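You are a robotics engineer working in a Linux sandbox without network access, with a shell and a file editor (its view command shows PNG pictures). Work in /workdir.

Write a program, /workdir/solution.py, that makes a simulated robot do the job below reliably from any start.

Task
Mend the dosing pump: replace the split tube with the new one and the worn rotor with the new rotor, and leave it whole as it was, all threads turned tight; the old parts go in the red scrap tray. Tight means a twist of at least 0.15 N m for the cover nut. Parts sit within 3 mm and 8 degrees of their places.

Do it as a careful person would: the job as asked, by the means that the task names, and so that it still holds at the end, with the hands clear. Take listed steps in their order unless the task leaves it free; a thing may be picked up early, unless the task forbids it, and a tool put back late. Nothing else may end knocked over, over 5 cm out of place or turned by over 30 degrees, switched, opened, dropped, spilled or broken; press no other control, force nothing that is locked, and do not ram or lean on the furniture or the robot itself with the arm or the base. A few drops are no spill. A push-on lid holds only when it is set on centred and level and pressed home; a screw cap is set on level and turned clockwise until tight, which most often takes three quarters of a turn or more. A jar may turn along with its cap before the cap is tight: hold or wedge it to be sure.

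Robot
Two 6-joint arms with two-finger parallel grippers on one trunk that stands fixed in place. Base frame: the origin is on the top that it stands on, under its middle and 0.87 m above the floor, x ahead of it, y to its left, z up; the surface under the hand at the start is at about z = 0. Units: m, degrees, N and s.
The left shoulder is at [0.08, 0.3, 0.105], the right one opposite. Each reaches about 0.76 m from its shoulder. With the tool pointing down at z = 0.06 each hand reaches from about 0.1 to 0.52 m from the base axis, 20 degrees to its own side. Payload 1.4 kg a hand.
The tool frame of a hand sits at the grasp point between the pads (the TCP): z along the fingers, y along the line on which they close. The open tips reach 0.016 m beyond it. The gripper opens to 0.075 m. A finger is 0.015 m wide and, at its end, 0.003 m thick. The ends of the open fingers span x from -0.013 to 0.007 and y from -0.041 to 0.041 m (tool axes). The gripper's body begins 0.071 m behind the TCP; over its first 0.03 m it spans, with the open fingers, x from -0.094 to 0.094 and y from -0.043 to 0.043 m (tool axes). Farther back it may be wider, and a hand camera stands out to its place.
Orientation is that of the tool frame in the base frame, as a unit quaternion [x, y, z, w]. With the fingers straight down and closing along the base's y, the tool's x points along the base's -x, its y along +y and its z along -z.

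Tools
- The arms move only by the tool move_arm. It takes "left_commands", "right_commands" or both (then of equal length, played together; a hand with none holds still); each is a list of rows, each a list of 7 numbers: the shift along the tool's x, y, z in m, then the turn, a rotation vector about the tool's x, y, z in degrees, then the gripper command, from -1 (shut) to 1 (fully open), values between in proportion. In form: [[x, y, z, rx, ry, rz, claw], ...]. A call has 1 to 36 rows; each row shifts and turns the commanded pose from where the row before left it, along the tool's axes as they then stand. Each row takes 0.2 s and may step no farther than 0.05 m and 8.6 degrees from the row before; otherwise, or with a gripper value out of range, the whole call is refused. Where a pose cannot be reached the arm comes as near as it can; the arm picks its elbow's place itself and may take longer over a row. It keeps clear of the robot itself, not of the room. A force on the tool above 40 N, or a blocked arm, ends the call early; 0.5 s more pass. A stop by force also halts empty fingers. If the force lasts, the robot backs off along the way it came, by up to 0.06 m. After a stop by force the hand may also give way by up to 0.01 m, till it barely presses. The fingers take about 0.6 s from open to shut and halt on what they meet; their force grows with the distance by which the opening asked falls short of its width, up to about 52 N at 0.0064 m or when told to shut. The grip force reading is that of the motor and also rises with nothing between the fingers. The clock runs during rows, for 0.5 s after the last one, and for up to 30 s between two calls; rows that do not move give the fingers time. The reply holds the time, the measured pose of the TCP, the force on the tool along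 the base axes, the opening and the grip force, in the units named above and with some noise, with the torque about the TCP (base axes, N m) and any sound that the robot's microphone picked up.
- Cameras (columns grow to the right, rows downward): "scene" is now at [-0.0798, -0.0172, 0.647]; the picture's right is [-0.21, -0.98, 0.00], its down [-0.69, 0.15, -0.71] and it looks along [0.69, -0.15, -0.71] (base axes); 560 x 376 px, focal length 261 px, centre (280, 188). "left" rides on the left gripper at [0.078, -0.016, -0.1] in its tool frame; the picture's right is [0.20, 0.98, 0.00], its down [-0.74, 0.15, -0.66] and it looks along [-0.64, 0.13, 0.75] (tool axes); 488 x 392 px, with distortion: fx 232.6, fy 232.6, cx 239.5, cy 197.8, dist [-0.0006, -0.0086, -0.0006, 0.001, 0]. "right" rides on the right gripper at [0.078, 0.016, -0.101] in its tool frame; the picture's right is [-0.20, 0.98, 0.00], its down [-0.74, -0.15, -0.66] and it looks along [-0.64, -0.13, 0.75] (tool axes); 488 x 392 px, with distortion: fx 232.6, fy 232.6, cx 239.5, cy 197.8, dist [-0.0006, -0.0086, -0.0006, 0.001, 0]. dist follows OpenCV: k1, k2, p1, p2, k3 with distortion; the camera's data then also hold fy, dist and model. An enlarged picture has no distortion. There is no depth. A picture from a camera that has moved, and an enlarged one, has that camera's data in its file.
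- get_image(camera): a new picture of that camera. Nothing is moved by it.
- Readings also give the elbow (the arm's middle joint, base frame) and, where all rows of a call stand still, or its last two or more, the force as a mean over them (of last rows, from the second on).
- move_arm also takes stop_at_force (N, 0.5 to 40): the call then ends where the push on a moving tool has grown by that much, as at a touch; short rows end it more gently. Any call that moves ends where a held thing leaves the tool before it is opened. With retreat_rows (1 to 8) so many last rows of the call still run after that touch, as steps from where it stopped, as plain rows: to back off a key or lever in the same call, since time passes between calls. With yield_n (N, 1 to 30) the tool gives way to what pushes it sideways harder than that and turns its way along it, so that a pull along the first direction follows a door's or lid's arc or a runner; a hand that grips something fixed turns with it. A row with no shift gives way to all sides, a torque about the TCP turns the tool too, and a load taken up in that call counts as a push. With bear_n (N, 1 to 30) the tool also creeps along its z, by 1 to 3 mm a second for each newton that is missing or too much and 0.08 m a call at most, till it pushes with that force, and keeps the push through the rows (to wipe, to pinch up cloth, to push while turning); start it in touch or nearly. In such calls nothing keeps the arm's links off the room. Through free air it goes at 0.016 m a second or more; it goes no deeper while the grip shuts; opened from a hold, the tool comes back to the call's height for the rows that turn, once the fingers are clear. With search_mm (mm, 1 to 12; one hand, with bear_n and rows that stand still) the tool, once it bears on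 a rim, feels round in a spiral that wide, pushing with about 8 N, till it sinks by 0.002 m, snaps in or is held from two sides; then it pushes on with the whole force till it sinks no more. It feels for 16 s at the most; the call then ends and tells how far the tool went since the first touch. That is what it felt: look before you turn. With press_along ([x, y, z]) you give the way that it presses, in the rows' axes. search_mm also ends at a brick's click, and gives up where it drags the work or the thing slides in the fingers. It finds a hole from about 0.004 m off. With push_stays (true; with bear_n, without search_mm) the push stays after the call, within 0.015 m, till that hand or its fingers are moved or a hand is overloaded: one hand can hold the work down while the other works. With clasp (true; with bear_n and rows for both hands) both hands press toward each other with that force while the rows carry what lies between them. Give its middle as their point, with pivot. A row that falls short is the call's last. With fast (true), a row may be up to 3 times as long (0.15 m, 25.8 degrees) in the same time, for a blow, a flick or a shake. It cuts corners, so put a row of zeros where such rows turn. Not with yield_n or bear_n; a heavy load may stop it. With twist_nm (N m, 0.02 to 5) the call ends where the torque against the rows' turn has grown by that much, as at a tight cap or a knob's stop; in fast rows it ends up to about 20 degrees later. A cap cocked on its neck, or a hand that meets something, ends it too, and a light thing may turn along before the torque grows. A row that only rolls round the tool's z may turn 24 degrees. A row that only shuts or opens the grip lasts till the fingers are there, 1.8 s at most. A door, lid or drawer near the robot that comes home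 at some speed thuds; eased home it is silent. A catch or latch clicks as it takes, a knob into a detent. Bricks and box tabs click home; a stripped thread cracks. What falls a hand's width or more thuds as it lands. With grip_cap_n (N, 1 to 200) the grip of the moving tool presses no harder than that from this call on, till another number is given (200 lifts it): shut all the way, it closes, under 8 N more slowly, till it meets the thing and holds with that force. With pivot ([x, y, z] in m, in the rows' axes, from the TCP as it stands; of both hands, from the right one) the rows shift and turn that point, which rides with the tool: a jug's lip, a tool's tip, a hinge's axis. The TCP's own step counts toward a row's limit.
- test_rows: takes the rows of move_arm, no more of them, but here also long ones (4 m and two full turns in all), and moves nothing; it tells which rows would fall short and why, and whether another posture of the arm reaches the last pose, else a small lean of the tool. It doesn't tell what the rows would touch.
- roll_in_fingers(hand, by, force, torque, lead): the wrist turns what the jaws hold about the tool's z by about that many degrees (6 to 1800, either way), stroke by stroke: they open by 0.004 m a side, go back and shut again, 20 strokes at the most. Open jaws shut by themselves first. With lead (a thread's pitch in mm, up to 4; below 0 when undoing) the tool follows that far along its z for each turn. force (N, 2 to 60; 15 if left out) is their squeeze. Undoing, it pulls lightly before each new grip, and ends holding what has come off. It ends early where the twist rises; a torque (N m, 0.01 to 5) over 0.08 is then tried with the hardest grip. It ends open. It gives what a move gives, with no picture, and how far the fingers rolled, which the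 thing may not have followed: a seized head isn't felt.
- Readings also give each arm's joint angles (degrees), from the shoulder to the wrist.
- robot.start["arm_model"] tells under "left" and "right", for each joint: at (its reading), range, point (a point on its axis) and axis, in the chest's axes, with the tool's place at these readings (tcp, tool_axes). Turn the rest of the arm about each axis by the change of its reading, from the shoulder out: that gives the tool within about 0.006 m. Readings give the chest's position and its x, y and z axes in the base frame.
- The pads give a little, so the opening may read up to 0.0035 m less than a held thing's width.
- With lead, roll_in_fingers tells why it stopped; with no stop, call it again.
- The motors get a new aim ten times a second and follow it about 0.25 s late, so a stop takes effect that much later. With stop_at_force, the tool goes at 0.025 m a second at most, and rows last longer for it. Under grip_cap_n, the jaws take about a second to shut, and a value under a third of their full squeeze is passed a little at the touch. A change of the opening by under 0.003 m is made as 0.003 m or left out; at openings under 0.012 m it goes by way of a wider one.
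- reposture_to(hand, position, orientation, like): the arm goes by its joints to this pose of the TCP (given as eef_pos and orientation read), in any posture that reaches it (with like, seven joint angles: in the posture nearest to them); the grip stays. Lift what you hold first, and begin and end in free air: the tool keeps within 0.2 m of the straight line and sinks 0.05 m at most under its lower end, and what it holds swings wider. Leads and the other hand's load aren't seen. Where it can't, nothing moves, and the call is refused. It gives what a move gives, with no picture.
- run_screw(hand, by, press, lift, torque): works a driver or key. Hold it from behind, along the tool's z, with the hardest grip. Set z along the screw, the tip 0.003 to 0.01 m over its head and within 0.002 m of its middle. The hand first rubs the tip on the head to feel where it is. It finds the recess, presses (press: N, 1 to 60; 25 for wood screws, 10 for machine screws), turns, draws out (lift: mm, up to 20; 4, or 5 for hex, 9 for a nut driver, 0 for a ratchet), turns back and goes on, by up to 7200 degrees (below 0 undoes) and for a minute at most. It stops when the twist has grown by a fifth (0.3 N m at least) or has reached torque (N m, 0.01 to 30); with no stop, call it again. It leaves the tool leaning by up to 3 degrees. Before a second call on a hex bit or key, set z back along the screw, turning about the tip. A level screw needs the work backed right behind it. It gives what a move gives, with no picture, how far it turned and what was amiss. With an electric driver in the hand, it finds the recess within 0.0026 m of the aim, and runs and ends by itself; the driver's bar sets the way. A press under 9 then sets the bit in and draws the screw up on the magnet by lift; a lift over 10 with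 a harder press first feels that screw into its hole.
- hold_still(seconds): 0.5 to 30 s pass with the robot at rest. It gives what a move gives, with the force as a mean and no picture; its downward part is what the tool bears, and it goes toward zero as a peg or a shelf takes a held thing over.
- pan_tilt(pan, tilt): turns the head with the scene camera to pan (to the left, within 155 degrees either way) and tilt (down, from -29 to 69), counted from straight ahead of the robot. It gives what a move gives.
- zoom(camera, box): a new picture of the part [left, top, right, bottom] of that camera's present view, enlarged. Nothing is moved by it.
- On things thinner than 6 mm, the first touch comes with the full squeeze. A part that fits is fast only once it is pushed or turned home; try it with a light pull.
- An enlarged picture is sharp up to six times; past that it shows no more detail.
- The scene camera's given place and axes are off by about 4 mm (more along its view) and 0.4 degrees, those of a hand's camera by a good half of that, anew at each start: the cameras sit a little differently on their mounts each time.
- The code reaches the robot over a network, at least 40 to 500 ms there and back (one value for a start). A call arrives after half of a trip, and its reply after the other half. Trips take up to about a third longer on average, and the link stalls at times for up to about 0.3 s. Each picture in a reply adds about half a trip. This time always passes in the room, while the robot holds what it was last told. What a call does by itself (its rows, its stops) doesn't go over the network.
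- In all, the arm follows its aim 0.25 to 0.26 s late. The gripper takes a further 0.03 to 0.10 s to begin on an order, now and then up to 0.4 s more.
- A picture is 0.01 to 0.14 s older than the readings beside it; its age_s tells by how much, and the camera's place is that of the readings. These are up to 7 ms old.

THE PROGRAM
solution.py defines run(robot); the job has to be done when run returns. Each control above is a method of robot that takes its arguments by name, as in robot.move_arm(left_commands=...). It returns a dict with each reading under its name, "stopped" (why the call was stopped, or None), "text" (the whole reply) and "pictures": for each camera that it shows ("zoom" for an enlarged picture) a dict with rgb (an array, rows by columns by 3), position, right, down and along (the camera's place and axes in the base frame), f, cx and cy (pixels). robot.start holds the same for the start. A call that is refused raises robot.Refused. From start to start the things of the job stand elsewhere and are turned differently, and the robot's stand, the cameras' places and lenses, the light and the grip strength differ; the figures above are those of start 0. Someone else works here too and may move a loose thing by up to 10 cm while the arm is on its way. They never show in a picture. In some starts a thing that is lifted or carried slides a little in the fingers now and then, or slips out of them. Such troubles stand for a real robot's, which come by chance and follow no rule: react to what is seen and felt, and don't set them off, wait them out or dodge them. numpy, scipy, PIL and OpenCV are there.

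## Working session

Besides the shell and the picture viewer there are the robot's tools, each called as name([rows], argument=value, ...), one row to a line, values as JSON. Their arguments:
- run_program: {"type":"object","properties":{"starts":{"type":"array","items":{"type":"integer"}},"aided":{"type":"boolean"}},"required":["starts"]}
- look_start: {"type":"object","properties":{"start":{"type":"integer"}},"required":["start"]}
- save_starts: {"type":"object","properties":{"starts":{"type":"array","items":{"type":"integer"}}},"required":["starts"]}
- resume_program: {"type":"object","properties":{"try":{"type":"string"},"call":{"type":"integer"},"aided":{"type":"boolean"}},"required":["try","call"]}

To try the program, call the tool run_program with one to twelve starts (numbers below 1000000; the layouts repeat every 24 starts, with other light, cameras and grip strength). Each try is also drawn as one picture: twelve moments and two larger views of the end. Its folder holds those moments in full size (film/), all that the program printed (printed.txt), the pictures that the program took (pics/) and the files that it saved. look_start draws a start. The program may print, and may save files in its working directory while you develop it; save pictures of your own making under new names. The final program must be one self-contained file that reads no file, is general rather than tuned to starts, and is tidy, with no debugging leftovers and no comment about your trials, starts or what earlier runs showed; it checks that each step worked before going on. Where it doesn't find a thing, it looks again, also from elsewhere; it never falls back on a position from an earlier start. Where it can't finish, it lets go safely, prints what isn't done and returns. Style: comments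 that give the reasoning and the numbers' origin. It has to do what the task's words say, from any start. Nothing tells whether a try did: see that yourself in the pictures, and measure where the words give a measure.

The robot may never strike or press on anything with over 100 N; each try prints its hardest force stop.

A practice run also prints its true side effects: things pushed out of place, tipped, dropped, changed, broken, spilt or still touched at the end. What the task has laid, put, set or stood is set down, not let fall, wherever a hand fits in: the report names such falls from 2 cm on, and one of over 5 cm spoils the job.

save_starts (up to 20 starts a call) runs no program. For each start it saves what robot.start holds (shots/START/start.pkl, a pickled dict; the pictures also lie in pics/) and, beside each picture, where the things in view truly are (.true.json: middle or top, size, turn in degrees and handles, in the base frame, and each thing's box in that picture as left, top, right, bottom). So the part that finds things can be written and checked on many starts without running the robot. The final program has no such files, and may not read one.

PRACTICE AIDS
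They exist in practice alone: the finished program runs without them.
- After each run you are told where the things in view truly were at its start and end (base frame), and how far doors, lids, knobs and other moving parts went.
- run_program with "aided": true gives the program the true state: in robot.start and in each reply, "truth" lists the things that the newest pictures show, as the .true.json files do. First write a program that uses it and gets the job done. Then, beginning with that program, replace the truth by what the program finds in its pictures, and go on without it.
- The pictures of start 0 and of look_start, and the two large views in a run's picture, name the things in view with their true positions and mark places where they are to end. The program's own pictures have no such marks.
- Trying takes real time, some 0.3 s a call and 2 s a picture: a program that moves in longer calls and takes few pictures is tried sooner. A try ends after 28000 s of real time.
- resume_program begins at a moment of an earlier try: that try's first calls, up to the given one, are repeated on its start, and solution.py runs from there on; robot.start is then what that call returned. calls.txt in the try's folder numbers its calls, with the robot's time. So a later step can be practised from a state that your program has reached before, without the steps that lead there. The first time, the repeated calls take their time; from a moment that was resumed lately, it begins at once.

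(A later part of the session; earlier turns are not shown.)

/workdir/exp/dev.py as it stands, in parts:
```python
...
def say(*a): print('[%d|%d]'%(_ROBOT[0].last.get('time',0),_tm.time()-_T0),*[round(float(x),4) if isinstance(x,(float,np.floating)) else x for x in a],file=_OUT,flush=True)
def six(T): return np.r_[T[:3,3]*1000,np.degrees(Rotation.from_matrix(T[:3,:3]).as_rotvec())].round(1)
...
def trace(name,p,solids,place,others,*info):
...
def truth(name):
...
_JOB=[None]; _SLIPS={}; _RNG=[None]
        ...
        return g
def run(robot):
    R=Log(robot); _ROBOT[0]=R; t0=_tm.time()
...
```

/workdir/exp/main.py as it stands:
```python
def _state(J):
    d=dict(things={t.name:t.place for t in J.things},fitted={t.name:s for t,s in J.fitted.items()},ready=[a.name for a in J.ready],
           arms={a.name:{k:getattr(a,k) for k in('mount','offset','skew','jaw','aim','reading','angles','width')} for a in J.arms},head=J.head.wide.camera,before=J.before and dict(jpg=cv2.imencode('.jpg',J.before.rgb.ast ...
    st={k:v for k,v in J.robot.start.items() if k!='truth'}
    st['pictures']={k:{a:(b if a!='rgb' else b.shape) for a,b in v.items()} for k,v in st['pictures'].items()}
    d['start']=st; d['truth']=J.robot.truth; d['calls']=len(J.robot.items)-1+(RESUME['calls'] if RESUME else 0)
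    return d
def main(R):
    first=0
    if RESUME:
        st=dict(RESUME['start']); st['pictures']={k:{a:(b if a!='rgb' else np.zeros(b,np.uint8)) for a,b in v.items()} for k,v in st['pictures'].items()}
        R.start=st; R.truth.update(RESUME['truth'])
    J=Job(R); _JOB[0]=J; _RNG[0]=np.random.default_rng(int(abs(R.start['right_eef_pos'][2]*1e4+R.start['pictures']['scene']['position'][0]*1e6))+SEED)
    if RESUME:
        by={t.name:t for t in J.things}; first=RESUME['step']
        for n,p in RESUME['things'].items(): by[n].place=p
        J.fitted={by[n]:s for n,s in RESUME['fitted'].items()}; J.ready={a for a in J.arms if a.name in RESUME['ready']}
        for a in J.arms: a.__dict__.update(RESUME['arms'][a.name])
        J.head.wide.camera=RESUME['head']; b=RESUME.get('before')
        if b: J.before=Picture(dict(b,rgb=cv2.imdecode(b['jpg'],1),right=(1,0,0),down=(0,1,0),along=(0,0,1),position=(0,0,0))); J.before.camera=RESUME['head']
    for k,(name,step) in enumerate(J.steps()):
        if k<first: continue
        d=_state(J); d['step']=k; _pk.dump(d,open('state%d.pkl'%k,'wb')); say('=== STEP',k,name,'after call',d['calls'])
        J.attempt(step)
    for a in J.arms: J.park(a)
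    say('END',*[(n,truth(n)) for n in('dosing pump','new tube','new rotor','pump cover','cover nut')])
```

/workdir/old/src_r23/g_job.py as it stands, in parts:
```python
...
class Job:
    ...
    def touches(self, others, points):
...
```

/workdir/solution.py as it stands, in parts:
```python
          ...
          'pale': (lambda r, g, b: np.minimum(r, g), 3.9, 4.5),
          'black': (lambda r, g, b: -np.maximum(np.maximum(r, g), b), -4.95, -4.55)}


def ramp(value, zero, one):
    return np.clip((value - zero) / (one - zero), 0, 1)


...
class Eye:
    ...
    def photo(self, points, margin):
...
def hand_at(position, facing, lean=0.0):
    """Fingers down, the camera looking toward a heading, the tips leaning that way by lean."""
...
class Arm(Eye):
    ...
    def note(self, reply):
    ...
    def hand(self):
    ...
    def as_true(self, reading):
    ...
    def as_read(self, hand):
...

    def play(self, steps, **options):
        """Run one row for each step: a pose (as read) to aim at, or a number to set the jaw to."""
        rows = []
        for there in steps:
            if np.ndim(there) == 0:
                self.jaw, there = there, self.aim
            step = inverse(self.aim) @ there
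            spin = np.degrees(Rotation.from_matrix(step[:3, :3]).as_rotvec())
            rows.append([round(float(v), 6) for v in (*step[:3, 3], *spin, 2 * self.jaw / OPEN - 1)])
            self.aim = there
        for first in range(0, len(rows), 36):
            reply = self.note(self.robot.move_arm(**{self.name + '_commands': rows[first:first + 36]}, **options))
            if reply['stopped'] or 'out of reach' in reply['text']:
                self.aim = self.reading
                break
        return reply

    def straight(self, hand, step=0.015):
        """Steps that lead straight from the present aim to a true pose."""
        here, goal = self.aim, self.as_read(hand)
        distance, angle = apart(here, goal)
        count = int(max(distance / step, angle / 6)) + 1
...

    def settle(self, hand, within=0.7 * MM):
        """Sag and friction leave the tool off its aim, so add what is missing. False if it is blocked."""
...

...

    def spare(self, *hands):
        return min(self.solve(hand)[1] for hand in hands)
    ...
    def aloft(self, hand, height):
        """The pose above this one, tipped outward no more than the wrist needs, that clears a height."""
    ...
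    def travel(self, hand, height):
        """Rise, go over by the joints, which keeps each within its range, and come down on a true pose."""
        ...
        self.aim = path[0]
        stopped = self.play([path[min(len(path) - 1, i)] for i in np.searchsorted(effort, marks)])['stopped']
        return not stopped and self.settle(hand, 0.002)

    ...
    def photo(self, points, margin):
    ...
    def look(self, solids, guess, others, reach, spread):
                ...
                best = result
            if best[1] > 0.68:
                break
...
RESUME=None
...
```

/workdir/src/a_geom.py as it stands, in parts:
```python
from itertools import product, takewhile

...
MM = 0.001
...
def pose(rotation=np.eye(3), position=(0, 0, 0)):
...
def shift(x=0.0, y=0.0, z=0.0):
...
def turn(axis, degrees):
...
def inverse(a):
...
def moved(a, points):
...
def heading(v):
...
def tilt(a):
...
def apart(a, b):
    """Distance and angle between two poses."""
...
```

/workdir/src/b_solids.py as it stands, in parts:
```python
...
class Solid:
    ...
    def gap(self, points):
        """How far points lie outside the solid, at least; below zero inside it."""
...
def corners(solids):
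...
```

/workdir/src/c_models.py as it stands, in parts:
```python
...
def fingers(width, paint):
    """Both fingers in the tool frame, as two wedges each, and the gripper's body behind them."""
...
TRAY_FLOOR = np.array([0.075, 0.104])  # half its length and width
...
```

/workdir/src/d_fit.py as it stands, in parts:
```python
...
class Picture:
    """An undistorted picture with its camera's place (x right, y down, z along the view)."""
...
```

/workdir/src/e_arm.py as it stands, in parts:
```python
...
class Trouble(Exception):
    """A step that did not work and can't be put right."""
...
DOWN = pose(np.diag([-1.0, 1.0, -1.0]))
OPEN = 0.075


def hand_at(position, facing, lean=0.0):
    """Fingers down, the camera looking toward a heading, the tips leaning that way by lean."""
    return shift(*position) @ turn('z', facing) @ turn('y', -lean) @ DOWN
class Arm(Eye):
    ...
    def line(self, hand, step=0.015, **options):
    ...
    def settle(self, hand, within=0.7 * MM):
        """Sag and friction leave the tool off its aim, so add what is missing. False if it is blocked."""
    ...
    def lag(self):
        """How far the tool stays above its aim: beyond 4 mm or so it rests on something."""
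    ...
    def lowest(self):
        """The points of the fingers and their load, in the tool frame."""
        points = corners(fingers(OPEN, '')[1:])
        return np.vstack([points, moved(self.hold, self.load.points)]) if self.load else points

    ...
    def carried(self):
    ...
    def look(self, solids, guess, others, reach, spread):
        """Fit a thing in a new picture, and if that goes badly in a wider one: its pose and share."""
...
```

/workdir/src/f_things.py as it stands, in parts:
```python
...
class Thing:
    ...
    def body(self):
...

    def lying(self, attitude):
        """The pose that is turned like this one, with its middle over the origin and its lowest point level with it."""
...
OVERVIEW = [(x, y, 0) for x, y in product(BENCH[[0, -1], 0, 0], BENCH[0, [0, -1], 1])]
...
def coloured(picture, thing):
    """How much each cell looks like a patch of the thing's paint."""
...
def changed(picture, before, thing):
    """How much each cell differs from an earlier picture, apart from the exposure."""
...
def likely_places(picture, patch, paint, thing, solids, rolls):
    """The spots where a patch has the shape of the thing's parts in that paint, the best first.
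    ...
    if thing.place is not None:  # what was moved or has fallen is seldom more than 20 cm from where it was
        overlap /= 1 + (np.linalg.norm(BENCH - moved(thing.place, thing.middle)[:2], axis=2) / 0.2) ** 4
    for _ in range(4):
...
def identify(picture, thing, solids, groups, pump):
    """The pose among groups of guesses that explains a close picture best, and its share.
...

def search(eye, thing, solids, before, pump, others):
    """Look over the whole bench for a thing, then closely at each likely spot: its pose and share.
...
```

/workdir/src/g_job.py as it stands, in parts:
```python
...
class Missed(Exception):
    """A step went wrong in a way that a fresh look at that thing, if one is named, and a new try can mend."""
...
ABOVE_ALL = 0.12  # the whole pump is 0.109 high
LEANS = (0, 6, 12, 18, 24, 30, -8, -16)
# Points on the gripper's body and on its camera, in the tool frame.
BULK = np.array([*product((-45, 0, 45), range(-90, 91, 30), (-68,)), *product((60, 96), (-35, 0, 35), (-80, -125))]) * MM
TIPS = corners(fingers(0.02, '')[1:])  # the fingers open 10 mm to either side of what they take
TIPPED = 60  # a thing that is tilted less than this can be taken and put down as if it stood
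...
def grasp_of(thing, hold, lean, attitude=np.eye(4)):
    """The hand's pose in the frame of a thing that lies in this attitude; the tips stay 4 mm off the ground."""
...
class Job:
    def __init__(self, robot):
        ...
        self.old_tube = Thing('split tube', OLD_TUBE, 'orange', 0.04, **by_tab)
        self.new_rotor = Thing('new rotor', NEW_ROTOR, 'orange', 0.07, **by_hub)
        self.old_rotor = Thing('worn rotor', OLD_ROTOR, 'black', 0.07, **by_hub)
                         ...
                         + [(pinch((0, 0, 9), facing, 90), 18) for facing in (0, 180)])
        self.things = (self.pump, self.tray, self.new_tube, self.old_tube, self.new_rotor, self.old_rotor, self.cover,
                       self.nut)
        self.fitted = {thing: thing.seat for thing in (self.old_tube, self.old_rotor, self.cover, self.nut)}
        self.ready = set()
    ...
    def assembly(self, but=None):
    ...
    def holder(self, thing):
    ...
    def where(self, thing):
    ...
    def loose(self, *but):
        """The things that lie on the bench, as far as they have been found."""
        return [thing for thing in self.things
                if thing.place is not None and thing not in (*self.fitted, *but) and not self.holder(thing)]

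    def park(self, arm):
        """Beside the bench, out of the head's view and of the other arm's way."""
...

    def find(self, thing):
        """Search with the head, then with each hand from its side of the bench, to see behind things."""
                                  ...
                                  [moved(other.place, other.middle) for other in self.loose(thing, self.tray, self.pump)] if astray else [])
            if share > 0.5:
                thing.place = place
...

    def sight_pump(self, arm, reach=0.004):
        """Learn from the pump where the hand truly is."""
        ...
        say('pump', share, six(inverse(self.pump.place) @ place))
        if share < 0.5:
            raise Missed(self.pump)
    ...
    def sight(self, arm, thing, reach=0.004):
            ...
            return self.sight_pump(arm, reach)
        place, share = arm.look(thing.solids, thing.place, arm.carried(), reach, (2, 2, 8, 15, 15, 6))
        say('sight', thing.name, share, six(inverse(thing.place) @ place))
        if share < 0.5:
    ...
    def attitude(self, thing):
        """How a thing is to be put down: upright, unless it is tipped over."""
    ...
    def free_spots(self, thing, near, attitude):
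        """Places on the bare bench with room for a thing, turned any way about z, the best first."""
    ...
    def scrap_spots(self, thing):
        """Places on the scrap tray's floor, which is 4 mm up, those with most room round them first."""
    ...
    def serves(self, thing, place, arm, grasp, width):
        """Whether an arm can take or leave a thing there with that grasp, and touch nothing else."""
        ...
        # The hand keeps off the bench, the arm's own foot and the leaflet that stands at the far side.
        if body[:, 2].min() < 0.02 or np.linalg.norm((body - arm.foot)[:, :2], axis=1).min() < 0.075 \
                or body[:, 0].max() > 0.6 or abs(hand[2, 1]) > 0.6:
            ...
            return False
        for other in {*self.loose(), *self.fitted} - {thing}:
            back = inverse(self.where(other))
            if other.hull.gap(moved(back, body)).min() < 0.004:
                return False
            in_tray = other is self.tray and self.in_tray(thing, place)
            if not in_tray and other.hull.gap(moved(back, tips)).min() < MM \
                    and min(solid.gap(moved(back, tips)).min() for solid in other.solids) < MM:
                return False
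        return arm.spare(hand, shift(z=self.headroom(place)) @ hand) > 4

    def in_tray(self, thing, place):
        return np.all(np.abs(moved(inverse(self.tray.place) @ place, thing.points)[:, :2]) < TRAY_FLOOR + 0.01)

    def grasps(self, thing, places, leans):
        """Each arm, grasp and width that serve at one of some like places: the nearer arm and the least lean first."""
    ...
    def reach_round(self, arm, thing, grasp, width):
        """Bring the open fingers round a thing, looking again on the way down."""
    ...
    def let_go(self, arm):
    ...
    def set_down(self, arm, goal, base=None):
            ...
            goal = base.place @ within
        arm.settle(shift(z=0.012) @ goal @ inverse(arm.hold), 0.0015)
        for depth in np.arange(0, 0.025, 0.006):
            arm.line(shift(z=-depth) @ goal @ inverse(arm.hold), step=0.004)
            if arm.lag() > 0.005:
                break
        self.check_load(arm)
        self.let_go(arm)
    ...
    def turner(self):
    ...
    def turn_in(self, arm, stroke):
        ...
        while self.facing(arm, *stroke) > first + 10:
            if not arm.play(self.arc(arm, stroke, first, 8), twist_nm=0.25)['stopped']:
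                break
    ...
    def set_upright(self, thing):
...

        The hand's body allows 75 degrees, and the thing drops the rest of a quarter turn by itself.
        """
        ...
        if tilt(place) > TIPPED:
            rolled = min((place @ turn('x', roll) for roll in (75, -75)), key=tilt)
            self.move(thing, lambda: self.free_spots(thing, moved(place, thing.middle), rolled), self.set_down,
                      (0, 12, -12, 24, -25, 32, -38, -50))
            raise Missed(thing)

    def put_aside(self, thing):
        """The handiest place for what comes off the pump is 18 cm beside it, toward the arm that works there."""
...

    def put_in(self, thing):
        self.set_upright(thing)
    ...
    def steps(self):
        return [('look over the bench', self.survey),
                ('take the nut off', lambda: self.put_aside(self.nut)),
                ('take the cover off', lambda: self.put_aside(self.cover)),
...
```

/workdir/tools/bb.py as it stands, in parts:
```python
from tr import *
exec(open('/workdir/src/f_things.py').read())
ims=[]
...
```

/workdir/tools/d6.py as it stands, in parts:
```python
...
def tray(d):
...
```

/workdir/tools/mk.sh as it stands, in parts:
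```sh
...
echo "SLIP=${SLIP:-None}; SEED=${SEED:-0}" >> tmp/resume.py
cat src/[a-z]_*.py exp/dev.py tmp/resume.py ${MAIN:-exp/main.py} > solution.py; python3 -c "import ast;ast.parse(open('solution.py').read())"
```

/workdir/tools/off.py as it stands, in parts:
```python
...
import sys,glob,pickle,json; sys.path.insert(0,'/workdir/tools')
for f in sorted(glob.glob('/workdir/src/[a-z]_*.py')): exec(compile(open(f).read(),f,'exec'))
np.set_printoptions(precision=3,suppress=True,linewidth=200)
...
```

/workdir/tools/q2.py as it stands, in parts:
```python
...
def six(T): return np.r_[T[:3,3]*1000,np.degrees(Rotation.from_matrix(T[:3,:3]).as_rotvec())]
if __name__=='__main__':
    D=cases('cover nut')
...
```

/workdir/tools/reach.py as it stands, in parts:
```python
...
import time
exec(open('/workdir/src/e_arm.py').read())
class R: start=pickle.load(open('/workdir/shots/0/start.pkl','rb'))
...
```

View /workdir/tmp/m.png

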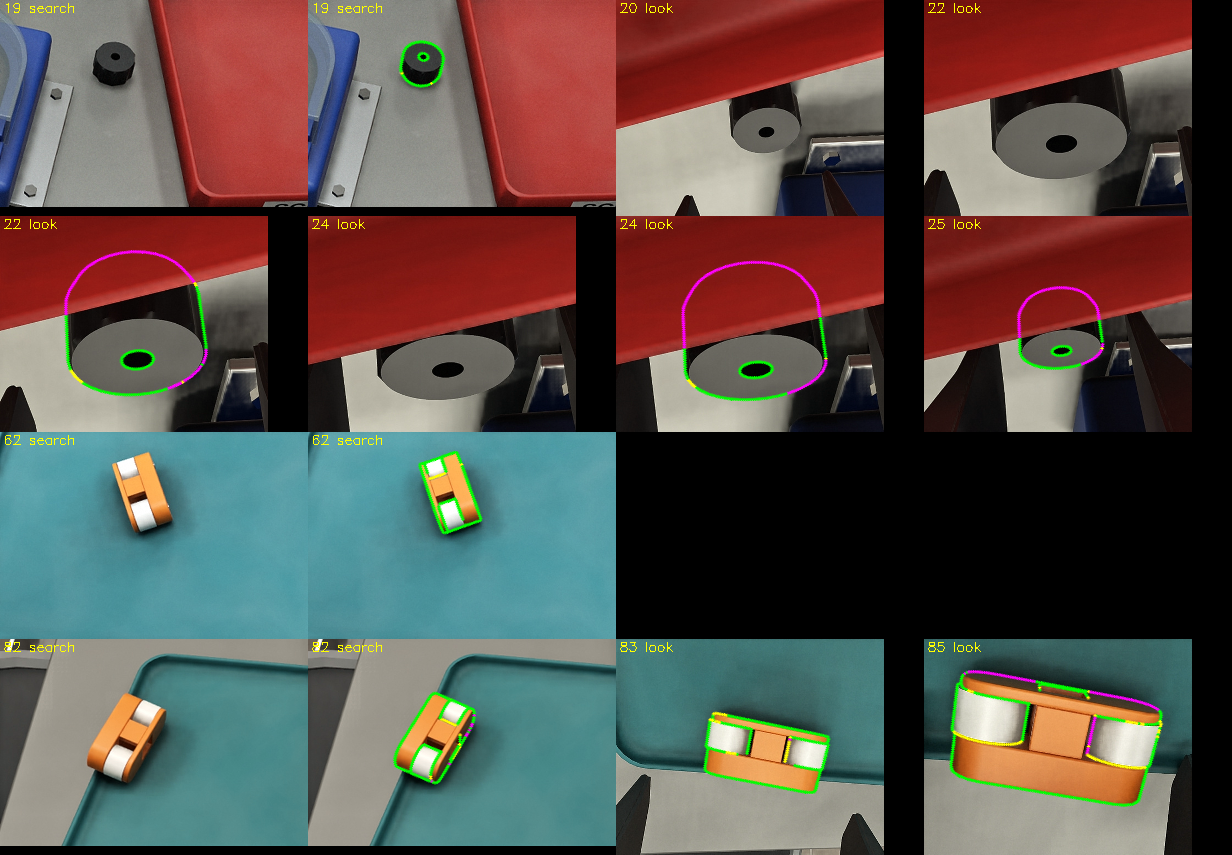

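```bash
cd /workdir; cp -r src old/src_r24; python3 - <<'P'
import re
def sub(f,a,b):
    s=open(f).read(); assert s.count(a)==1,(f,a,s.count(a)); open(f,'w').write(s.replace(a,b))
g='src/g_job.py'; e='src/e_arm.py'
sub(g,"""# Points on the gripper's body and on its camera, in the tool frame.
BULK = np.array([*product((-45, 0, 45), range(-90, 91, 30), (-68,)), *product((60, 96), (-35, 0, 35), (-80, -125))]) * MM
""","")
sub(e,"""OPEN = 0.075
""","""OPEN = 0.075
# Points on the fingers' carriages and on the camera, in the tool frame.
BULK = MM * np.array([*product(range(-95, 6, 20), range(-60, 61, 20), [-54]),
                      *product((62, 94), (-30, 0, 30), (-86, -118))])
""")
sub(e,'''        """The points of the fingers and their load, in the tool frame."""
        points = corners(fingers(OPEN, '')[1:])
''','''        """The points of the hand and its load, in the tool frame."""
        points = np.vstack([corners(fingers(OPEN, '')[1:]), BULK])
''')
sub(g,'''    def park(self, arm):''','''    def around(self, thing, place):
        """The other things that can hide or hinder one at a place; the tray's model is solid up to its rim."""
        return [other for other in (*self.loose(thing), *self.fitted)
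                if other is not thing and not (other is self.tray and self.in_tray(thing, place))]

    def in_tray(self, thing, place):
        return np.all(np.abs(moved(inverse(self.tray.place) @ place, thing.points)[:, :2]) < TRAY_FLOOR + 0.01)

    def park(self, arm):''')
sub(g,'''    def in_tray(self, thing, place):
        return np.all(np.abs(moved(inverse(self.tray.place) @ place, thing.points)[:, :2]) < TRAY_FLOOR + 0.01)

    def grasps(''','''    def grasps(''')
sub(g,'''        place, share = arm.look(thing.solids, thing.place, arm.carried(), reach, (2, 2, 8, 15, 15, 6))
''','''        others = arm.carried() + [(other.solids, self.where(other)) for other in self.around(thing, thing.place)]
        place, share = arm.look(thing.solids, thing.place, others, reach, (2, 2, 8, 15, 15, 6))
''')
sub(g,'''        if body[:, 2].min() < 0.02 or''','''        if body[:, 2].min() < 0.008 or''')
sub(g,'''        for other in {*self.loose(), *self.fitted} - {thing}:
            back = inverse(self.where(other))
            if other.hull.gap(moved(back, body)).min() < 0.004:
                return False
            in_tray = other is self.tray and self.in_tray(thing, place)
            if not in_tray and other.hull.gap(moved(back, tips)).min() < MM \\
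                    and min(solid.gap(moved(back, tips)).min() for solid in other.solids) < MM:
                return False
''','''        if any(other.touches(self.where(other), body, 0.008) or other.touches(self.where(other), tips, MM)
               for other in self.around(thing, place)) or self.tray.touches(self.tray.place, body, 0.008):
            return False
''')
sub('src/f_things.py','''    def lying(self''','''    def touches(self, place, points, margin):
        """Whether any of these points comes within a margin of the thing at that place."""
        points = moved(inverse(place), points)
        return self.hull.gap(points).min() < margin and any(solid.gap(points).min() < margin for solid in self.solids)

    def lying(self''')
sub(g,'''        arm.settle(shift(z=0.012) @ goal @ inverse(arm.hold), 0.0015)
        for depth in np.arange(0, 0.025, 0.006):
            arm.line(shift(z=-depth) @ goal @ inverse(arm.hold), step=0.004)
            if arm.lag() > 0.005:
                break
''','''        if not arm.settle(shift(z=0.012) @ goal @ inverse(arm.hold), 0.0015):
            self.shunned.append(goal @ inverse(arm.hold))
            raise Missed()
        for depth in np.arange(0, 0.025, 0.006):
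            if arm.line(shift(z=-depth) @ goal @ inverse(arm.hold), step=0.004)['stopped'] or arm.lag() > 0.005:
                break
''')
sub(g,'''        The hand's body allows 75 degrees, and the thing drops the rest of a quarter turn by itself.''','''        The hand's body allows 66 degrees, and the thing drops the rest of a quarter turn by itself.''')
sub(g,'''for roll in (75, -75))''','''for roll in (66, -66))''')
sub(g,'''(0, 12, -12, 24, -25, 32, -38, -50))''','''(0, 12, -12, 24, 30, 36, 42, -24, -28, -32))''')
P
cat > tools/q11.py <<'P'
from off import *
import time
def before(J):
    b=J.S['before']; p=Picture(dict(b,rgb=cv2.imdecode(b['jpg'],1),right=(1,0,0),down=(0,1,0),along=(0,0,1),position=(0,0,0))); p.camera=J.S['head']; return p
class Done(Exception): pass
def trial(J,t,place,step):
    log=[]
    t.place=place; J.fitted.pop(t,None)
    J.reach_round=lambda *a:None
    def take(arm,thing,grasp,width): arm.load,arm.hold,arm.bite=thing,inverse(grasp),width; log.append('%s%d/%d'%(arm.name[0],width*1000,180-tilt(thing.place@grasp)))
    def put(arm,goal,base=None): log.append('->%d'%(180-tilt(goal@inverse(arm.hold)))); arm.load.place=goal; arm.load=None
    J.take=take; J.set_down=put
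    J.where=lambda thing,w=Job.where:(thing.place if thing not in J.fitted else J.pump.place@J.fitted[thing])
    try: step(t)
    except Missed: return True,log
    except Trouble as e: return False,log
    finally:
        for a in J.arms: a.load=None
if __name__=='__main__':
    rng=np.random.default_rng(0)
    for run,k,name,rolls in (('24_96',6,'new_rotor',(90,-90,180)),('24_74',8,'nut',(90,180)),('24_77',6,'new_rotor',(90,-90)),('24_100',8,'nut',(90,180))):
        J=job(run,k); pic=before(J); J.head.photo=lambda *a:pic; t=getattr(J,name); home=moved(t.place,t.middle); ok=0
        for i in range(8):
            for _ in range(99):
                xy=home[:2]+(J.pump.place[:2,3]-home[:2])*rng.random()+rng.normal(0,0.04,2); roll=rng.choice(rolls)
                p=shift(*xy,0.002)@t.lying(turn('z',rng.uniform(0,360))@turn('x',roll))
                if not any(o.touches(J.where(o),moved(p,t.points),0.004) for o in J.around(t,p)): break
            t0=time.time(); r,log=trial(J,t,p,J.set_upright); print(run,name,xy.round(2),roll,round(heading(p[:3,0])),'pump',np.linalg.norm(xy-J.pump.place[:2,3]).round(2),r,log,round(time.time()-t0),flush=True)
P
cd tools; timeout 570 python3 q11.py
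```

```text
24_96 new_rotor [0.3  0.09] 90 -67 pump 0.15 True ['l51/30', '->36'] 1
24_96 new_rotor [0.32 0.17] 90 -119 pump 0.23 True ['l51/30', '->36'] 1
24_96 new_rotor [0.34 0.06] 90 -1 pump 0.12 False [] 4
24_96 new_rotor [0.29 0.24] 180 112 pump 0.3 True ['l51/30', '->35'] 1
24_96 new_rotor [0.29 0.15] -90 -154 pump 0.21 True ['r51/30', '->36'] 1
24_96 new_rotor [0.34 0.2 ] -90 141 pump 0.26 True ['l51/30', '->36'] 1
24_96 new_rotor [0.38 0.06] 90 -60 pump 0.13 False [] 3
24_96 new_rotor [0.3  0.18] 180 83 pump 0.24 True ['l51/30', '->35'] 1
24_74 nut [ 0.28 -0.29] 180 33 pump 0.22 True ['r29/30', '->35'] 2
24_74 nut [ 0.21 -0.18] 90 -26 pump 0.15 False [] 15
24_74 nut [ 0.25 -0.2 ] 90 -96 pump 0.14 True ['r29/30', '->36'] 1
24_74 nut [ 0.33 -0.19] 90 -57 pump 0.12 True ['r29/30', '->36'] 1
24_74 nut [ 0.33 -0.19] 180 -158 pump 0.12 True ['r29/0', '->0'] 8
24_74 nut [ 0.24 -0.21] 180 81 pump 0.16 True ['r29/30', '->35'] 2
24_74 nut [ 0.3  -0.22] 180 -69 pump 0.15 True ['r29/0', '->0'] 11
24_74 nut [ 0.31 -0.26] 180 4 pump 0.19 True ['r29/42', '->37'] 2
24_77 new_rotor [0.3  0.11] -90 99 pump 0.14 True ['l51/30', '->36'] 1
24_77 new_rotor [0.2  0.16] -90 114 pump 0.18 True ['l51/30', '->36'] 1
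24_77 new_rotor [0.27 0.2 ] 90 -15 pump 0.22 True ['l51/24', '->42'] 1
24_77 new_rotor [0.26 0.13] -90 142 pump 0.15 False [] 2
24_77 new_rotor [0.27 0.27] -90 -148 pump 0.28 True ['l51/23', '->41'] 1
24_77 new_rotor [0.24 0.16] -90 -152 pump 0.17 False [] 3
24_77 new_rotor [0.28 0.1 ] 90 180 pump 0.13 True ['l51/30', '->36'] 1
24_77 new_rotor [0.28 0.28] 90 170 pump 0.29 True ['l51/30', '->36'] 1
24_100 nut [ 0.37 -0.16] 90 179 pump 0.16 False [] 9
24_100 nut [ 0.28 -0.17] 90 166 pump 0.13 False [] 6
24_100 nut [ 0.25 -0.14] 180 -152 pump 0.11 True ['r29/30', '->35'] 1
24_100 nut [ 0.24 -0.16] 180 -67 pump 0.14 True ['r29/0', '->0'] 12
24_100 nut [ 0.35 -0.17] 90 41 pump 0.15 True ['r29/30', '->35'] 1
24_100 nut [ 0.2  -0.18] 90 -56 pump 0.17 False [] 7
24_100 nut [ 0.21 -0.15] 180 -179 pump 0.14 True ['r29/30', '->35'] 1
24_100 nut [ 0.25 -0.15] 180 34 pump 0.12 True ['r29/42', '->37'] 1
```

```bash
cd /workdir; cat > tools/ed.py <<'P'
def sub(f,a,b):
    f='/workdir/src/'+f; s=open(f).read(); assert s.count(a)==1,(f,a,s.count(a)); open(f,'w').write(s.replace(a,b))
def between(f,a,b,new):
    f='/workdir/src/'+f; s=open(f).read(); assert s.count(a)==1,(f,a,s.count(a)); i=s.index(a); j=s.index(b,i+1) if b else len(s); open(f,'w').write(s[:i]+new+s[j:])
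g='g_job.py'; e='e_arm.py'; t='f_things.py'; d='d_fit.py'
P
cd tools; python3 - <<'P'
from ed import *
between(g,'    def grasps(self','    def plan(self','''    def grasps(self, thing, attitude, places, leans):
        """Each arm, grasp and width that serve at one of some places: the nearer arm and the least lean first."""
        arms = sorted(self.arms, key=lambda arm: np.linalg.norm(places[0][:3, 3] - arm.foot))
        ways = [(arm, grasp_of(thing, hold, lean, attitude), width * MM)
                for arm, lean, (hold, width) in product(arms, leans, thing.holds)]
        return [way for way in ways if any(self.serves(thing, place, *way) for place in places)]

''')
between(g,'    def move(self','    def back_off','''    def move(self, thing, goals, finish, leans=LEANS):
        """Take a thing, unless it is held, to one of the places that goals() lists, and finish there."""
        for _ in range(3):
            aims, arm, start = goals(), self.holder(thing), self.where(thing)
            ways = [(arm, inverse(arm.hold), arm.bite)] if arm else self.grasps(thing, start, [start], leans)
            plan = direct = self.plan(thing, ways, aims)
            if aims and not direct:
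                # The wrist can't turn that far or the arm can't reach: set it down between and take it anew.
                onward = self.grasps(thing, self.attitude(thing), aims[:24], leans)
                stops = self.free_spots(thing, moved(start, thing.middle), self.attitude(thing))
                plan = self.plan(thing, ways, [stop for stop in stops if self.plan(thing, onward, [stop])])
            if not plan:
                break
            arm, grasp, width, goal = plan
            say('plan', thing.name, arm.name, round(heading(grasp[:3, 1]) - 90), round(180 - tilt(self.where(thing) @ grasp)), round(180 - tilt(goal @ grasp)), width, six(goal), bool(direct))
            if arm.load is None:
                self.reach_round(arm, thing, grasp, width)
                self.take(arm, thing, grasp, width)
            if direct:
                return finish(arm, goal)
            self.set_down(arm, goal)
        raise Trouble('the %s is out of reach' % thing.name)

''')
P
timeout 570 python3 q11.py
```

```text
24_96 new_rotor [0.3  0.09] 90 -67 pump 0.15 True ['l51/30', '->36'] 1
24_96 new_rotor [0.32 0.17] 90 -119 pump 0.23 True ['l51/30', '->36'] 1
24_96 new_rotor [0.34 0.06] 90 -1 pump 0.12 True ['l51/0', '->0', 'l51/24', '->42'] 5
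24_96 new_rotor [0.29 0.24] 180 112 pump 0.3 True ['l51/30', '->35'] 1
24_96 new_rotor [0.29 0.15] -90 -154 pump 0.21 True ['r51/30', '->36'] 1
24_96 new_rotor [0.34 0.2 ] -90 141 pump 0.26 True ['l51/30', '->36'] 1
24_96 new_rotor [0.38 0.06] 90 -60 pump 0.13 True ['l51/0', '->0', 'l51/30', '->36'] 4
24_96 new_rotor [0.3  0.18] 180 83 pump 0.24 True ['l51/30', '->35'] 1
24_74 nut [ 0.28 -0.29] 180 33 pump 0.22 True ['r29/30', '->35'] 2
24_74 nut [ 0.21 -0.18] 90 -26 pump 0.15 True ['r29/36', '->36', 'r29/30', '->36'] 7
24_74 nut [ 0.25 -0.2 ] 90 -96 pump 0.14 True ['r29/30', '->36'] 1
24_74 nut [ 0.33 -0.19] 90 -57 pump 0.12 True ['r29/30', '->36'] 1
24_74 nut [ 0.33 -0.19] 180 -158 pump 0.12 True ['r29/0', '->0', 'r29/30', '->36'] 8
24_74 nut [ 0.24 -0.21] 180 81 pump 0.16 True ['r29/30', '->35'] 2
24_74 nut [ 0.3  -0.22] 180 -69 pump 0.15 True ['r29/0', '->0', 'r29/23', '->47'] 10
24_74 nut [ 0.31 -0.26] 180 4 pump 0.19 True ['r29/42', '->37'] 2
24_77 new_rotor [0.3  0.11] -90 99 pump 0.14 True ['l51/30', '->36'] 1
24_77 new_rotor [0.2  0.16] -90 114 pump 0.18 True ['l51/30', '->36'] 1
24_77 new_rotor [0.27 0.2 ] 90 -15 pump 0.22 True ['l51/24', '->42'] 1
24_77 new_rotor [0.26 0.13] -90 142 pump 0.15 True ['l51/0', '->0', 'l51/30', '->36'] 5
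24_77 new_rotor [0.27 0.27] -90 -148 pump 0.28 True ['l51/23', '->41'] 1
24_77 new_rotor [0.24 0.16] -90 -152 pump 0.17 True ['l51/0', '->0', 'l51/24', '->41'] 7
24_77 new_rotor [0.28 0.1 ] 90 180 pump 0.13 True ['l51/30', '->36'] 1
24_77 new_rotor [0.28 0.28] 90 170 pump 0.29 True ['l51/30', '->36'] 1
24_100 nut [ 0.37 -0.16] 90 179 pump 0.16 True ['r29/0', '->0', 'r29/29', '->43'] 7
24_100 nut [ 0.28 -0.17] 90 166 pump 0.13 True ['r18/0', '->0', 'l29/39', '->31'] 8
24_100 nut [ 0.25 -0.14] 180 -152 pump 0.11 True ['r29/30', '->35'] 1
24_100 nut [ 0.24 -0.16] 180 -67 pump 0.14 True ['r29/0', '->0', 'l29/28', '->45'] 12
24_100 nut [ 0.35 -0.17] 90 41 pump 0.15 True ['r29/30', '->35'] 1
24_100 nut [ 0.2  -0.18] 90 -56 pump 0.17 True ['r29/17', '->17', 'r29/30', '->36'] 8
24_100 nut [ 0.21 -0.15] 180 -179 pump 0.14 True ['r29/30', '->35'] 1
24_100 nut [ 0.25 -0.15] 180 34 pump 0.12 True ['r29/42', '->37'] 1
```

```bash
cd /workdir; grep -h "MISSED" runs/02[0-3]_*/out.txt runs/01[6-9]_*/out.txt | sed -E 's/^\[[0-9|]+\] //; s/\(.*//' | sort | uniq -c | sort -rn | head -20; python3 - <<'P'
import glob,re,numpy as np
S={}
for f in glob.glob('/workdir/runs/02[1-4]_*/out.txt'):
    L=open(f).read().split('\n')
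    for a,b in zip(L,L[1:]):
        m=re.search(r'sight (.*?) ([01]\.\d+)',a)
        if m and '] set ' in b: S.setdefault(m[1],[]).append(float(m[2]))
for k,v in S.items(): print(k,len(v),np.sort(v)[:6].round(2))
P
```

```text
     15 MISSED new rotor sight < reach_round < move < put_in 
      8 MISSED dosing pump grip_nut < unscrew < put_aside 
      7 MISSED pump cover reach_round < move < put_in 
      6 MISSED dosing pump sight_pump < sight < reach_round < move < scrap 
      6 MISSED None start_thread < move None
      5 MISSED None insert < move < put_in None
      2 MISSED new tube sight < reach_round < move < put_in 
      2 MISSED cover nut reach_round < move 
      2 MISSED None reach_round < move None
      2 MISSED None reach_round < move < scrap None
      2 MISSED None check_seated < insert < move < put_in None
      1 MISSED pump cover check_load < take < move < put_aside 
      1 MISSED new tube check_load < carry < lower_in < insert < move < put_in 
      1 MISSED new rotor check_load < carry < lower_in < insert < move < put_in 
      1 MISSED cover nut sight < reach_round < move 
      1 MISSED None reach_round < move < put_in None
cover nut 30 [0.63 0.65 0.67 0.67 0.67 0.68]
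pump cover 27 [0.78 0.8  0.81 0.84 0.87 0.88]
worn rotor 27 [0.81 0.81 0.82 0.82 0.82 0.82]
split tube 26 [0.65 0.65 0.66 0.68 0.69 0.69]
new tube 1 [0.97]
new rotor 1 [0.92]
```

```bash
cd /workdir/tools; python3 - <<'P'
from ed import *
sub('a_geom.py','from itertools','from contextlib import suppress\nfrom itertools')
s=open('/workdir/src/a_geom.py').read()
open('/workdir/src/a_geom.py','w').write(s+'''

def straight(start, end, step, swing):
    """Evenly spaced poses that lead from start to end, by no more than step and swing at a time."""
    distance, angle = apart(start, end)
    count = int(max(distance / step, angle / swing)) + 1
    spin = Rotation.from_matrix(end[:3, :3] @ start[:3, :3].T).as_rotvec()
    return [pose(Rotation.from_rotvec(spin * k).as_matrix() @ start[:3, :3], start[:3, 3] + (end - start)[:3, 3] * k)
            for k in np.arange(1, count + 1) / count]
''')
between(e,'    def play(self','    def settle(','''    def play(self, steps, **options):
        """Run rows for steps that are each a pose (as read) to aim at, or a width to set the jaw to."""
        rows, limits = [], np.array([0.048, 8.4]) * (3 if options.get('fast') else 1)  # just within a row's limits
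        for step in steps:
            if np.ndim(step) == 0:
                self.jaw, step = step, self.aim
            for there in straight(self.aim, step, *limits):
                change, self.aim = inverse(self.aim) @ there, there
                spin = Rotation.from_matrix(change[:3, :3]).as_rotvec(degrees=True)
                rows.append([round(float(v), 6) for v in (*change[:3, 3], *spin, 2 * self.jaw / OPEN - 1)])
        for first in range(0, len(rows), 36):
            reply = self.note(self.robot.move_arm(**{self.name + '_commands': rows[first:first + 36]}, **options))
            if reply['stopped'] or 'out of reach' in reply['text']:
                self.aim = self.reading
                break
        return not reply['stopped']

    def line(self, hand, step=0.015):
        return self.play(straight(self.aim, self.as_read(hand), step, 6))

''')
sub(e,'''"""Run rows for steps that are each a pose (as read) to aim at, or a width to set the jaw to."""''','''"""Go through steps, each a pose (as read) to aim at or a width to set the jaw to. False if stopped."""''')
sub(e,'''    def spare(self''','''    def touch_down(self, depth):
        """Go down by 6 mm, or 4 N, at a time until the hand rests on something or has gone that deep."""
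        for _ in np.arange(0, depth, 0.006):
            if not self.line(shift(z=-0.006) @ self.as_true(self.aim), step=0.004) or self.lag() > 0.005:
                break

    def spare(self''')
sub(e,'''        stopped = self.play([path[min(len(path) - 1, i)] for i in np.searchsorted(effort, marks)])['stopped']
        return not stopped and self.settle(hand, 0.002)''','''        return self.play([path[min(len(path) - 1, i)] for i in np.searchsorted(effort, marks)]) and self.settle(hand, 0.002)''')
sub(g,'''        for depth in np.arange(0, 0.025, 0.006):
            if arm.line(shift(z=-depth) @ goal @ inverse(arm.hold), step=0.004)['stopped'] or arm.lag() > 0.005:
                break
''','''        arm.touch_down(0.036)
''')
sub(g,'''            if not arm.play(self.arc(arm, stroke, first, 8), twist_nm=0.25)['stopped']:''','''            if arm.play(self.arc(arm, stroke, first, 8), twist_nm=0.25):''')
between(t,'def search(eye',None,'')
s=open('/workdir/src/f_things.py').read().rstrip('\n')+'\n'; open('/workdir/src/f_things.py','w').write(s)
between(g,'    def find(self','    def sight_pump','''    def search(self, eye, thing):
        """Look over the whole bench for a thing, then closely at each likely spot: its pose and share."""
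        solids = self.assembly() if thing is self.pump else thing.solids
        astray = thing in self.parts and thing.place is not None  # it may have fallen, and lie anyhow
        rolls = thing.rolls if astray else (0,)
        overview = eye.photo(OVERVIEW, 0.03)
        spots = list(likely_places(overview, coloured(overview, thing), thing.paint, thing, solids, rolls))
        if astray and eye is self.head:
            spots += likely_places(overview, changed(overview, self.before, thing), '', thing, solids, rolls)
        # Old and new parts have the same shape, so a fit right where another part lies is taken for that one.
        taken = [other.centre() for other in self.loose(thing, self.tray, self.pump) if astray]
        best = (None, 0.0)
        for score, groups in sorted(spots, key=lambda one: -one[0]):
            close = eye.photo(moved(groups[0][0], thing.points), 0.03)
            place, share = identify(close, thing, solids, groups, self.pump.place if astray else None)
            trace('search', close, solids, groups[0][0] if place is None else place, [], thing.name, score, [len(g) for g in groups], share, '' if place is None else (moved(place, thing.middle).round(3).tolist(), round(heading(place[:3, 0])), round(tilt(place))), truth(thing.name))
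            if share > best[1] and all(np.linalg.norm(moved(place, thing.middle) - other) > 0.015 for other in taken):
                best = (place, share)
            if best[1] > CLEAR:
                break
        return best

    def find(self, thing):
        """Search with the head, then with each hand from its side of the bench, to see behind things."""
        for eye in (self.head, *self.arms):
            for arm in self.arms:
                self.park(arm)
            if eye in self.arms:
                side = np.sign(eye.foot[1])
                eye.travel(eye.aloft(hand_at((0.38, 0.22 * side, 0), -75 * side), 0.17), ABOVE_ALL)
            place, share = self.search(eye, thing)
            if share > SEEN:
                thing.place = place
                return
        raise Trouble('the %s is not to be found' % thing.name)

''')
sub(t,'''    def touches(self''','''    def centre(self):
        return moved(self.place, self.middle)

    def touches(self''')
sub(t,'moved(thing.place, thing.middle)[:2]','thing.centre()[:2]')
sub(g,'''        self.things = (self.pump, self.tray, self.new_tube, self.old_tube, self.new_rotor, self.old_rotor, self.cover,
                       self.nut)
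''','''        self.parts = (self.new_tube, self.old_tube, self.new_rotor, self.old_rotor, self.cover, self.nut)
''')
sub(g,'for thing in self.things\n','for thing in (self.pump, self.tray, *self.parts)\n')
sub(d,'''def ramp(value''','''# The share of a model's outline that lies on edges stays under 0.45 where the thing isn't. Where it
# is, shadows and the models' own errors leave 0.6 to 0.95.
SEEN, CLEAR = 0.5, 0.68


def ramp(value''')
sub(d,"-4.95, -4.55)}\n\n\n# The share","-4.95, -4.55)}\n# The share")
sub(e,'best[1] > 0.68','best[1] > CLEAR')
s=open('/workdir/src/g_job.py').read().replace('share < 0.5','share < SEEN').replace('share > 0.5','share > SEEN'); open('/workdir/src/g_job.py','w').write(s)
between(g,'    def put_aside(self','    def put_in(self','''    def lay_by(self, thing):
        """The handiest place for what comes off the pump is 18 cm beside it, toward the arm that works there."""
        beside = self.pump.place[:3, 3] + (0, np.copysign(0.18, self.turner().foot[1]), 0)
        self.move(thing, lambda: self.free_spots(thing, beside, self.attitude(thing)), self.set_down)

    def take_off(self, thing):
        if thing is self.nut and thing in self.fitted:
            self.unscrew(self.turner())
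        self.set_upright(thing)
        self.lay_by(thing)

    def scrap(self, thing):
        self.move(thing, lambda: self.scrap_spots(thing), lambda arm, goal: self.set_down(arm, goal, self.tray))
        if not self.in_tray(thing, thing.place):
            raise Missed(thing)

''')
s=open('/workdir/src/g_job.py').read().replace('self.put_aside(','self.take_off(')
s+='''
    def clear(self, arm):
        """Leave a hand empty and out of the way. What it can't lay by, it lowers until something bears it."""
        if arm.load:
            with suppress(Exception):
                self.lay_by(arm.load)
        if arm.load:
            arm.touch_down(arm.hand[2, 3])
            self.let_go(arm)
        self.back_off(arm)
        self.park(arm)


def run(robot):
    job = Job(robot)
    steps = job.steps()
    try:
        while steps:
            checkpoint(job, steps)
            job.attempt(steps[0][1])
            del steps[0]
        print('The pump is mended, and the old parts are in the scrap tray.')
    except Exception as trouble:  # whatever it is, the hands still have to be cleared
        say('CRASH', ' < '.join('%s:%d' % (f.name, f.lineno) for f in __import__('traceback').extract_tb(sys.exc_info()[2])[::-1]), repr(trouble))
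        print('Stopped: %s. Not done: %s.' % (trouble, ', '.join(name for name, _ in steps)))
    for arm in job.arms:
        try:
            job.clear(arm)
        except Exception as trouble:
            print('The %s arm could not be parked: %s.' % (arm.name, trouble))
'''
open('/workdir/src/g_job.py','w').write(s)
P
cd /workdir; python3 - <<'P'
s=open('exp/dev.py').read().replace('def run(robot):','_run=run\ndef run(robot):'); open('exp/dev.py','w').write(s)
open('exp/main.py','w').write('''def _state(J):
    d=dict(things={t.name:t.place for t in (J.pump,J.tray,*J.parts)},fitted={t.name:s for t,s in J.fitted.items()},ready=[a.name for a in J.ready],
           arms={a.name:{k:getattr(a,k) for k in('mount','offset','skew','jaw','aim','reading','angles','width')} for a in J.arms},head=J.head.wide.camera,before=J.before and dict(jpg=cv2.imencode('.jpg',J.before.rgb.astype(np.uint8),[1,92])[1],f=J.before.f,cx=J.before.centre[0],cy=J.before.centre[1]))
    st={k:v for k,v in J.robot.start.items() if k!='truth'}
    st['pictures']={k:{a:(b if a!='rgb' else b.shape) for a,b in v.items()} for k,v in st['pictures'].items()}
    d['start']=st; d['truth']=J.robot.truth; d['calls']=len(J.robot.items)-1+(RESUME['calls'] if RESUME else 0)
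    return d
def checkpoint(J,steps):
    R=J.robot
    if _JOB[0] is None:
        _JOB[0]=J; _RNG[0]=np.random.default_rng(int(abs(R.start['right_eef_pos'][2]*1e4+R.start['pictures']['scene']['position'][0]*1e6))+SEED)
        if RESUME:
            by={t.name:t for t in (J.pump,J.tray,*J.parts)}; del steps[:RESUME['step']]
            for n,p in RESUME['things'].items(): by[n].place=p
            J.fitted={by[n]:s for n,s in RESUME['fitted'].items()}; J.ready={a for a in J.arms if a.name in RESUME['ready']}
            for a in J.arms: a.__dict__.update(RESUME['arms'][a.name])
            J.head.wide.camera=RESUME['head']; b=RESUME.get('before')
            if b: J.before=Picture(dict(b,rgb=cv2.imdecode(b['jpg'],1),right=(1,0,0),down=(0,1,0),along=(0,0,1),position=(0,0,0))); J.before.camera=RESUME['head']
    k=len(J.steps())-len(steps); d=_state(J); d['step']=k; _pk.dump(d,open('state%d.pkl'%k,'wb')); say('=== STEP',k,steps[0][0],'after call',d['calls'])
def main(R):
    if RESUME:
        st=dict(RESUME['start']); st['pictures']={k:{a:(b if a!='rgb' else np.zeros(b,np.uint8)) for a,b in v.items()} for k,v in st['pictures'].items()}
        R.start=st; R.truth.update(RESUME['truth'])
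    _run(R)
    say('END',*[(n,truth(n)) for n in('dosing pump','new tube','new rotor','pump cover','cover nut')])
''')
s=open('tools/off.py').read().replace('for t in J.things','for t in (J.pump,J.tray,*J.parts)'); open('tools/off.py','w').write(s)
P
cat tools/sum.py; grep -n "\['stopped'\]\|\.straight\|self.things" src/*.py; SLIP="(0.16,1)" tools/mk.sh; python3 -m pyflakes solution.py 2>&1 | head; python3 -c "import scipy,cv2,numpy,sys;print(scipy.__version__,cv2.__version__,numpy.__version__,sys.version)"
```

```text
#!/usr/bin/env python3
"""sum.py run : one compact report per start"""
import re,glob,sys,numpy as np
for d in sorted(glob.glob('/workdir/runs/%03d_start*'%int(sys.argv[1])),key=lambda d:int(d.split('start')[1])):
    L=[re.sub(r' +',' ',l).replace('[ ','[') for l in open(d+'/out.txt').read().split('\n')]; out=[]; cur=''; peak=0; catches=[]; low={}; cin=0; tw=0; stops=0
    for l in L:
        t=l.split('|')[0][1:]; b=l.split('] ',1)[-1].strip()
        if b.startswith('plan'):
            cur=b.split()[2]
            if b.endswith('False'): out.append('via '+cur)
        m=re.match(r'sink (\d+)',b)
        if m: peak=max(peak,int(m.group(1)))
        if b.startswith(('sunk','CAUGHT')):
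            if peak>3: catches.append('%s>%d:%d'%(cur,float(b.split()[1])*1000,peak))
            peak=0
        m=re.match(r'(pump|(?:sight|load|seated) \w+ \w+) ([\d.]+) \[(.*?)\]',b)
        if m:
            v=np.array(m.group(3).split(),float); k=m.group(1); sh=float(m.group(2))
            if sh<0.62: low[k]=min(low.get(k,1),round(sh,2))
            if k.startswith('load') and (np.linalg.norm(v[:3])>3.5 or np.linalg.norm(v[3:])>3): out.append('%s SLID %s %s'%(t,k[5:],m.group(3)))
            if k.startswith('seated') and (np.linalg.norm(v[:3])>2 or np.linalg.norm(v[3:])>3): out.append('%s %s %s'%(t,k,m.group(3)))
        if b.startswith('cinch'): cin+=1; tw=float(b.split()[1])
        if re.match('MISSED|CRASH|LOST|CAUGHT|NOT|Not',b): out.append(t+' '+b[:130])
        if b.startswith('call'):
            if 'torque grew' in b: stops+=1
            else: out.append(t+' '+b[:110])
    print(d.split('start')[1],'| catches',' '.join(catches),'| low',low or '','| stops',stops,'cinch',cin,'%.2f'%tw)
    for o in out[:int(sys.argv[2]) if len(sys.argv)>2 else 7]: print('     ',o)
src/e_arm.py:117:            if reply['stopped'] or 'out of reach' in reply['text']:
src/e_arm.py:120:        return not reply['stopped']
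python3.13: No module named pyflakes
1.16.1 4.12.0 2.3.5 3.13.15 (main, Aug  5 2026, 12:25:43) [GCC 15.3.0]
```

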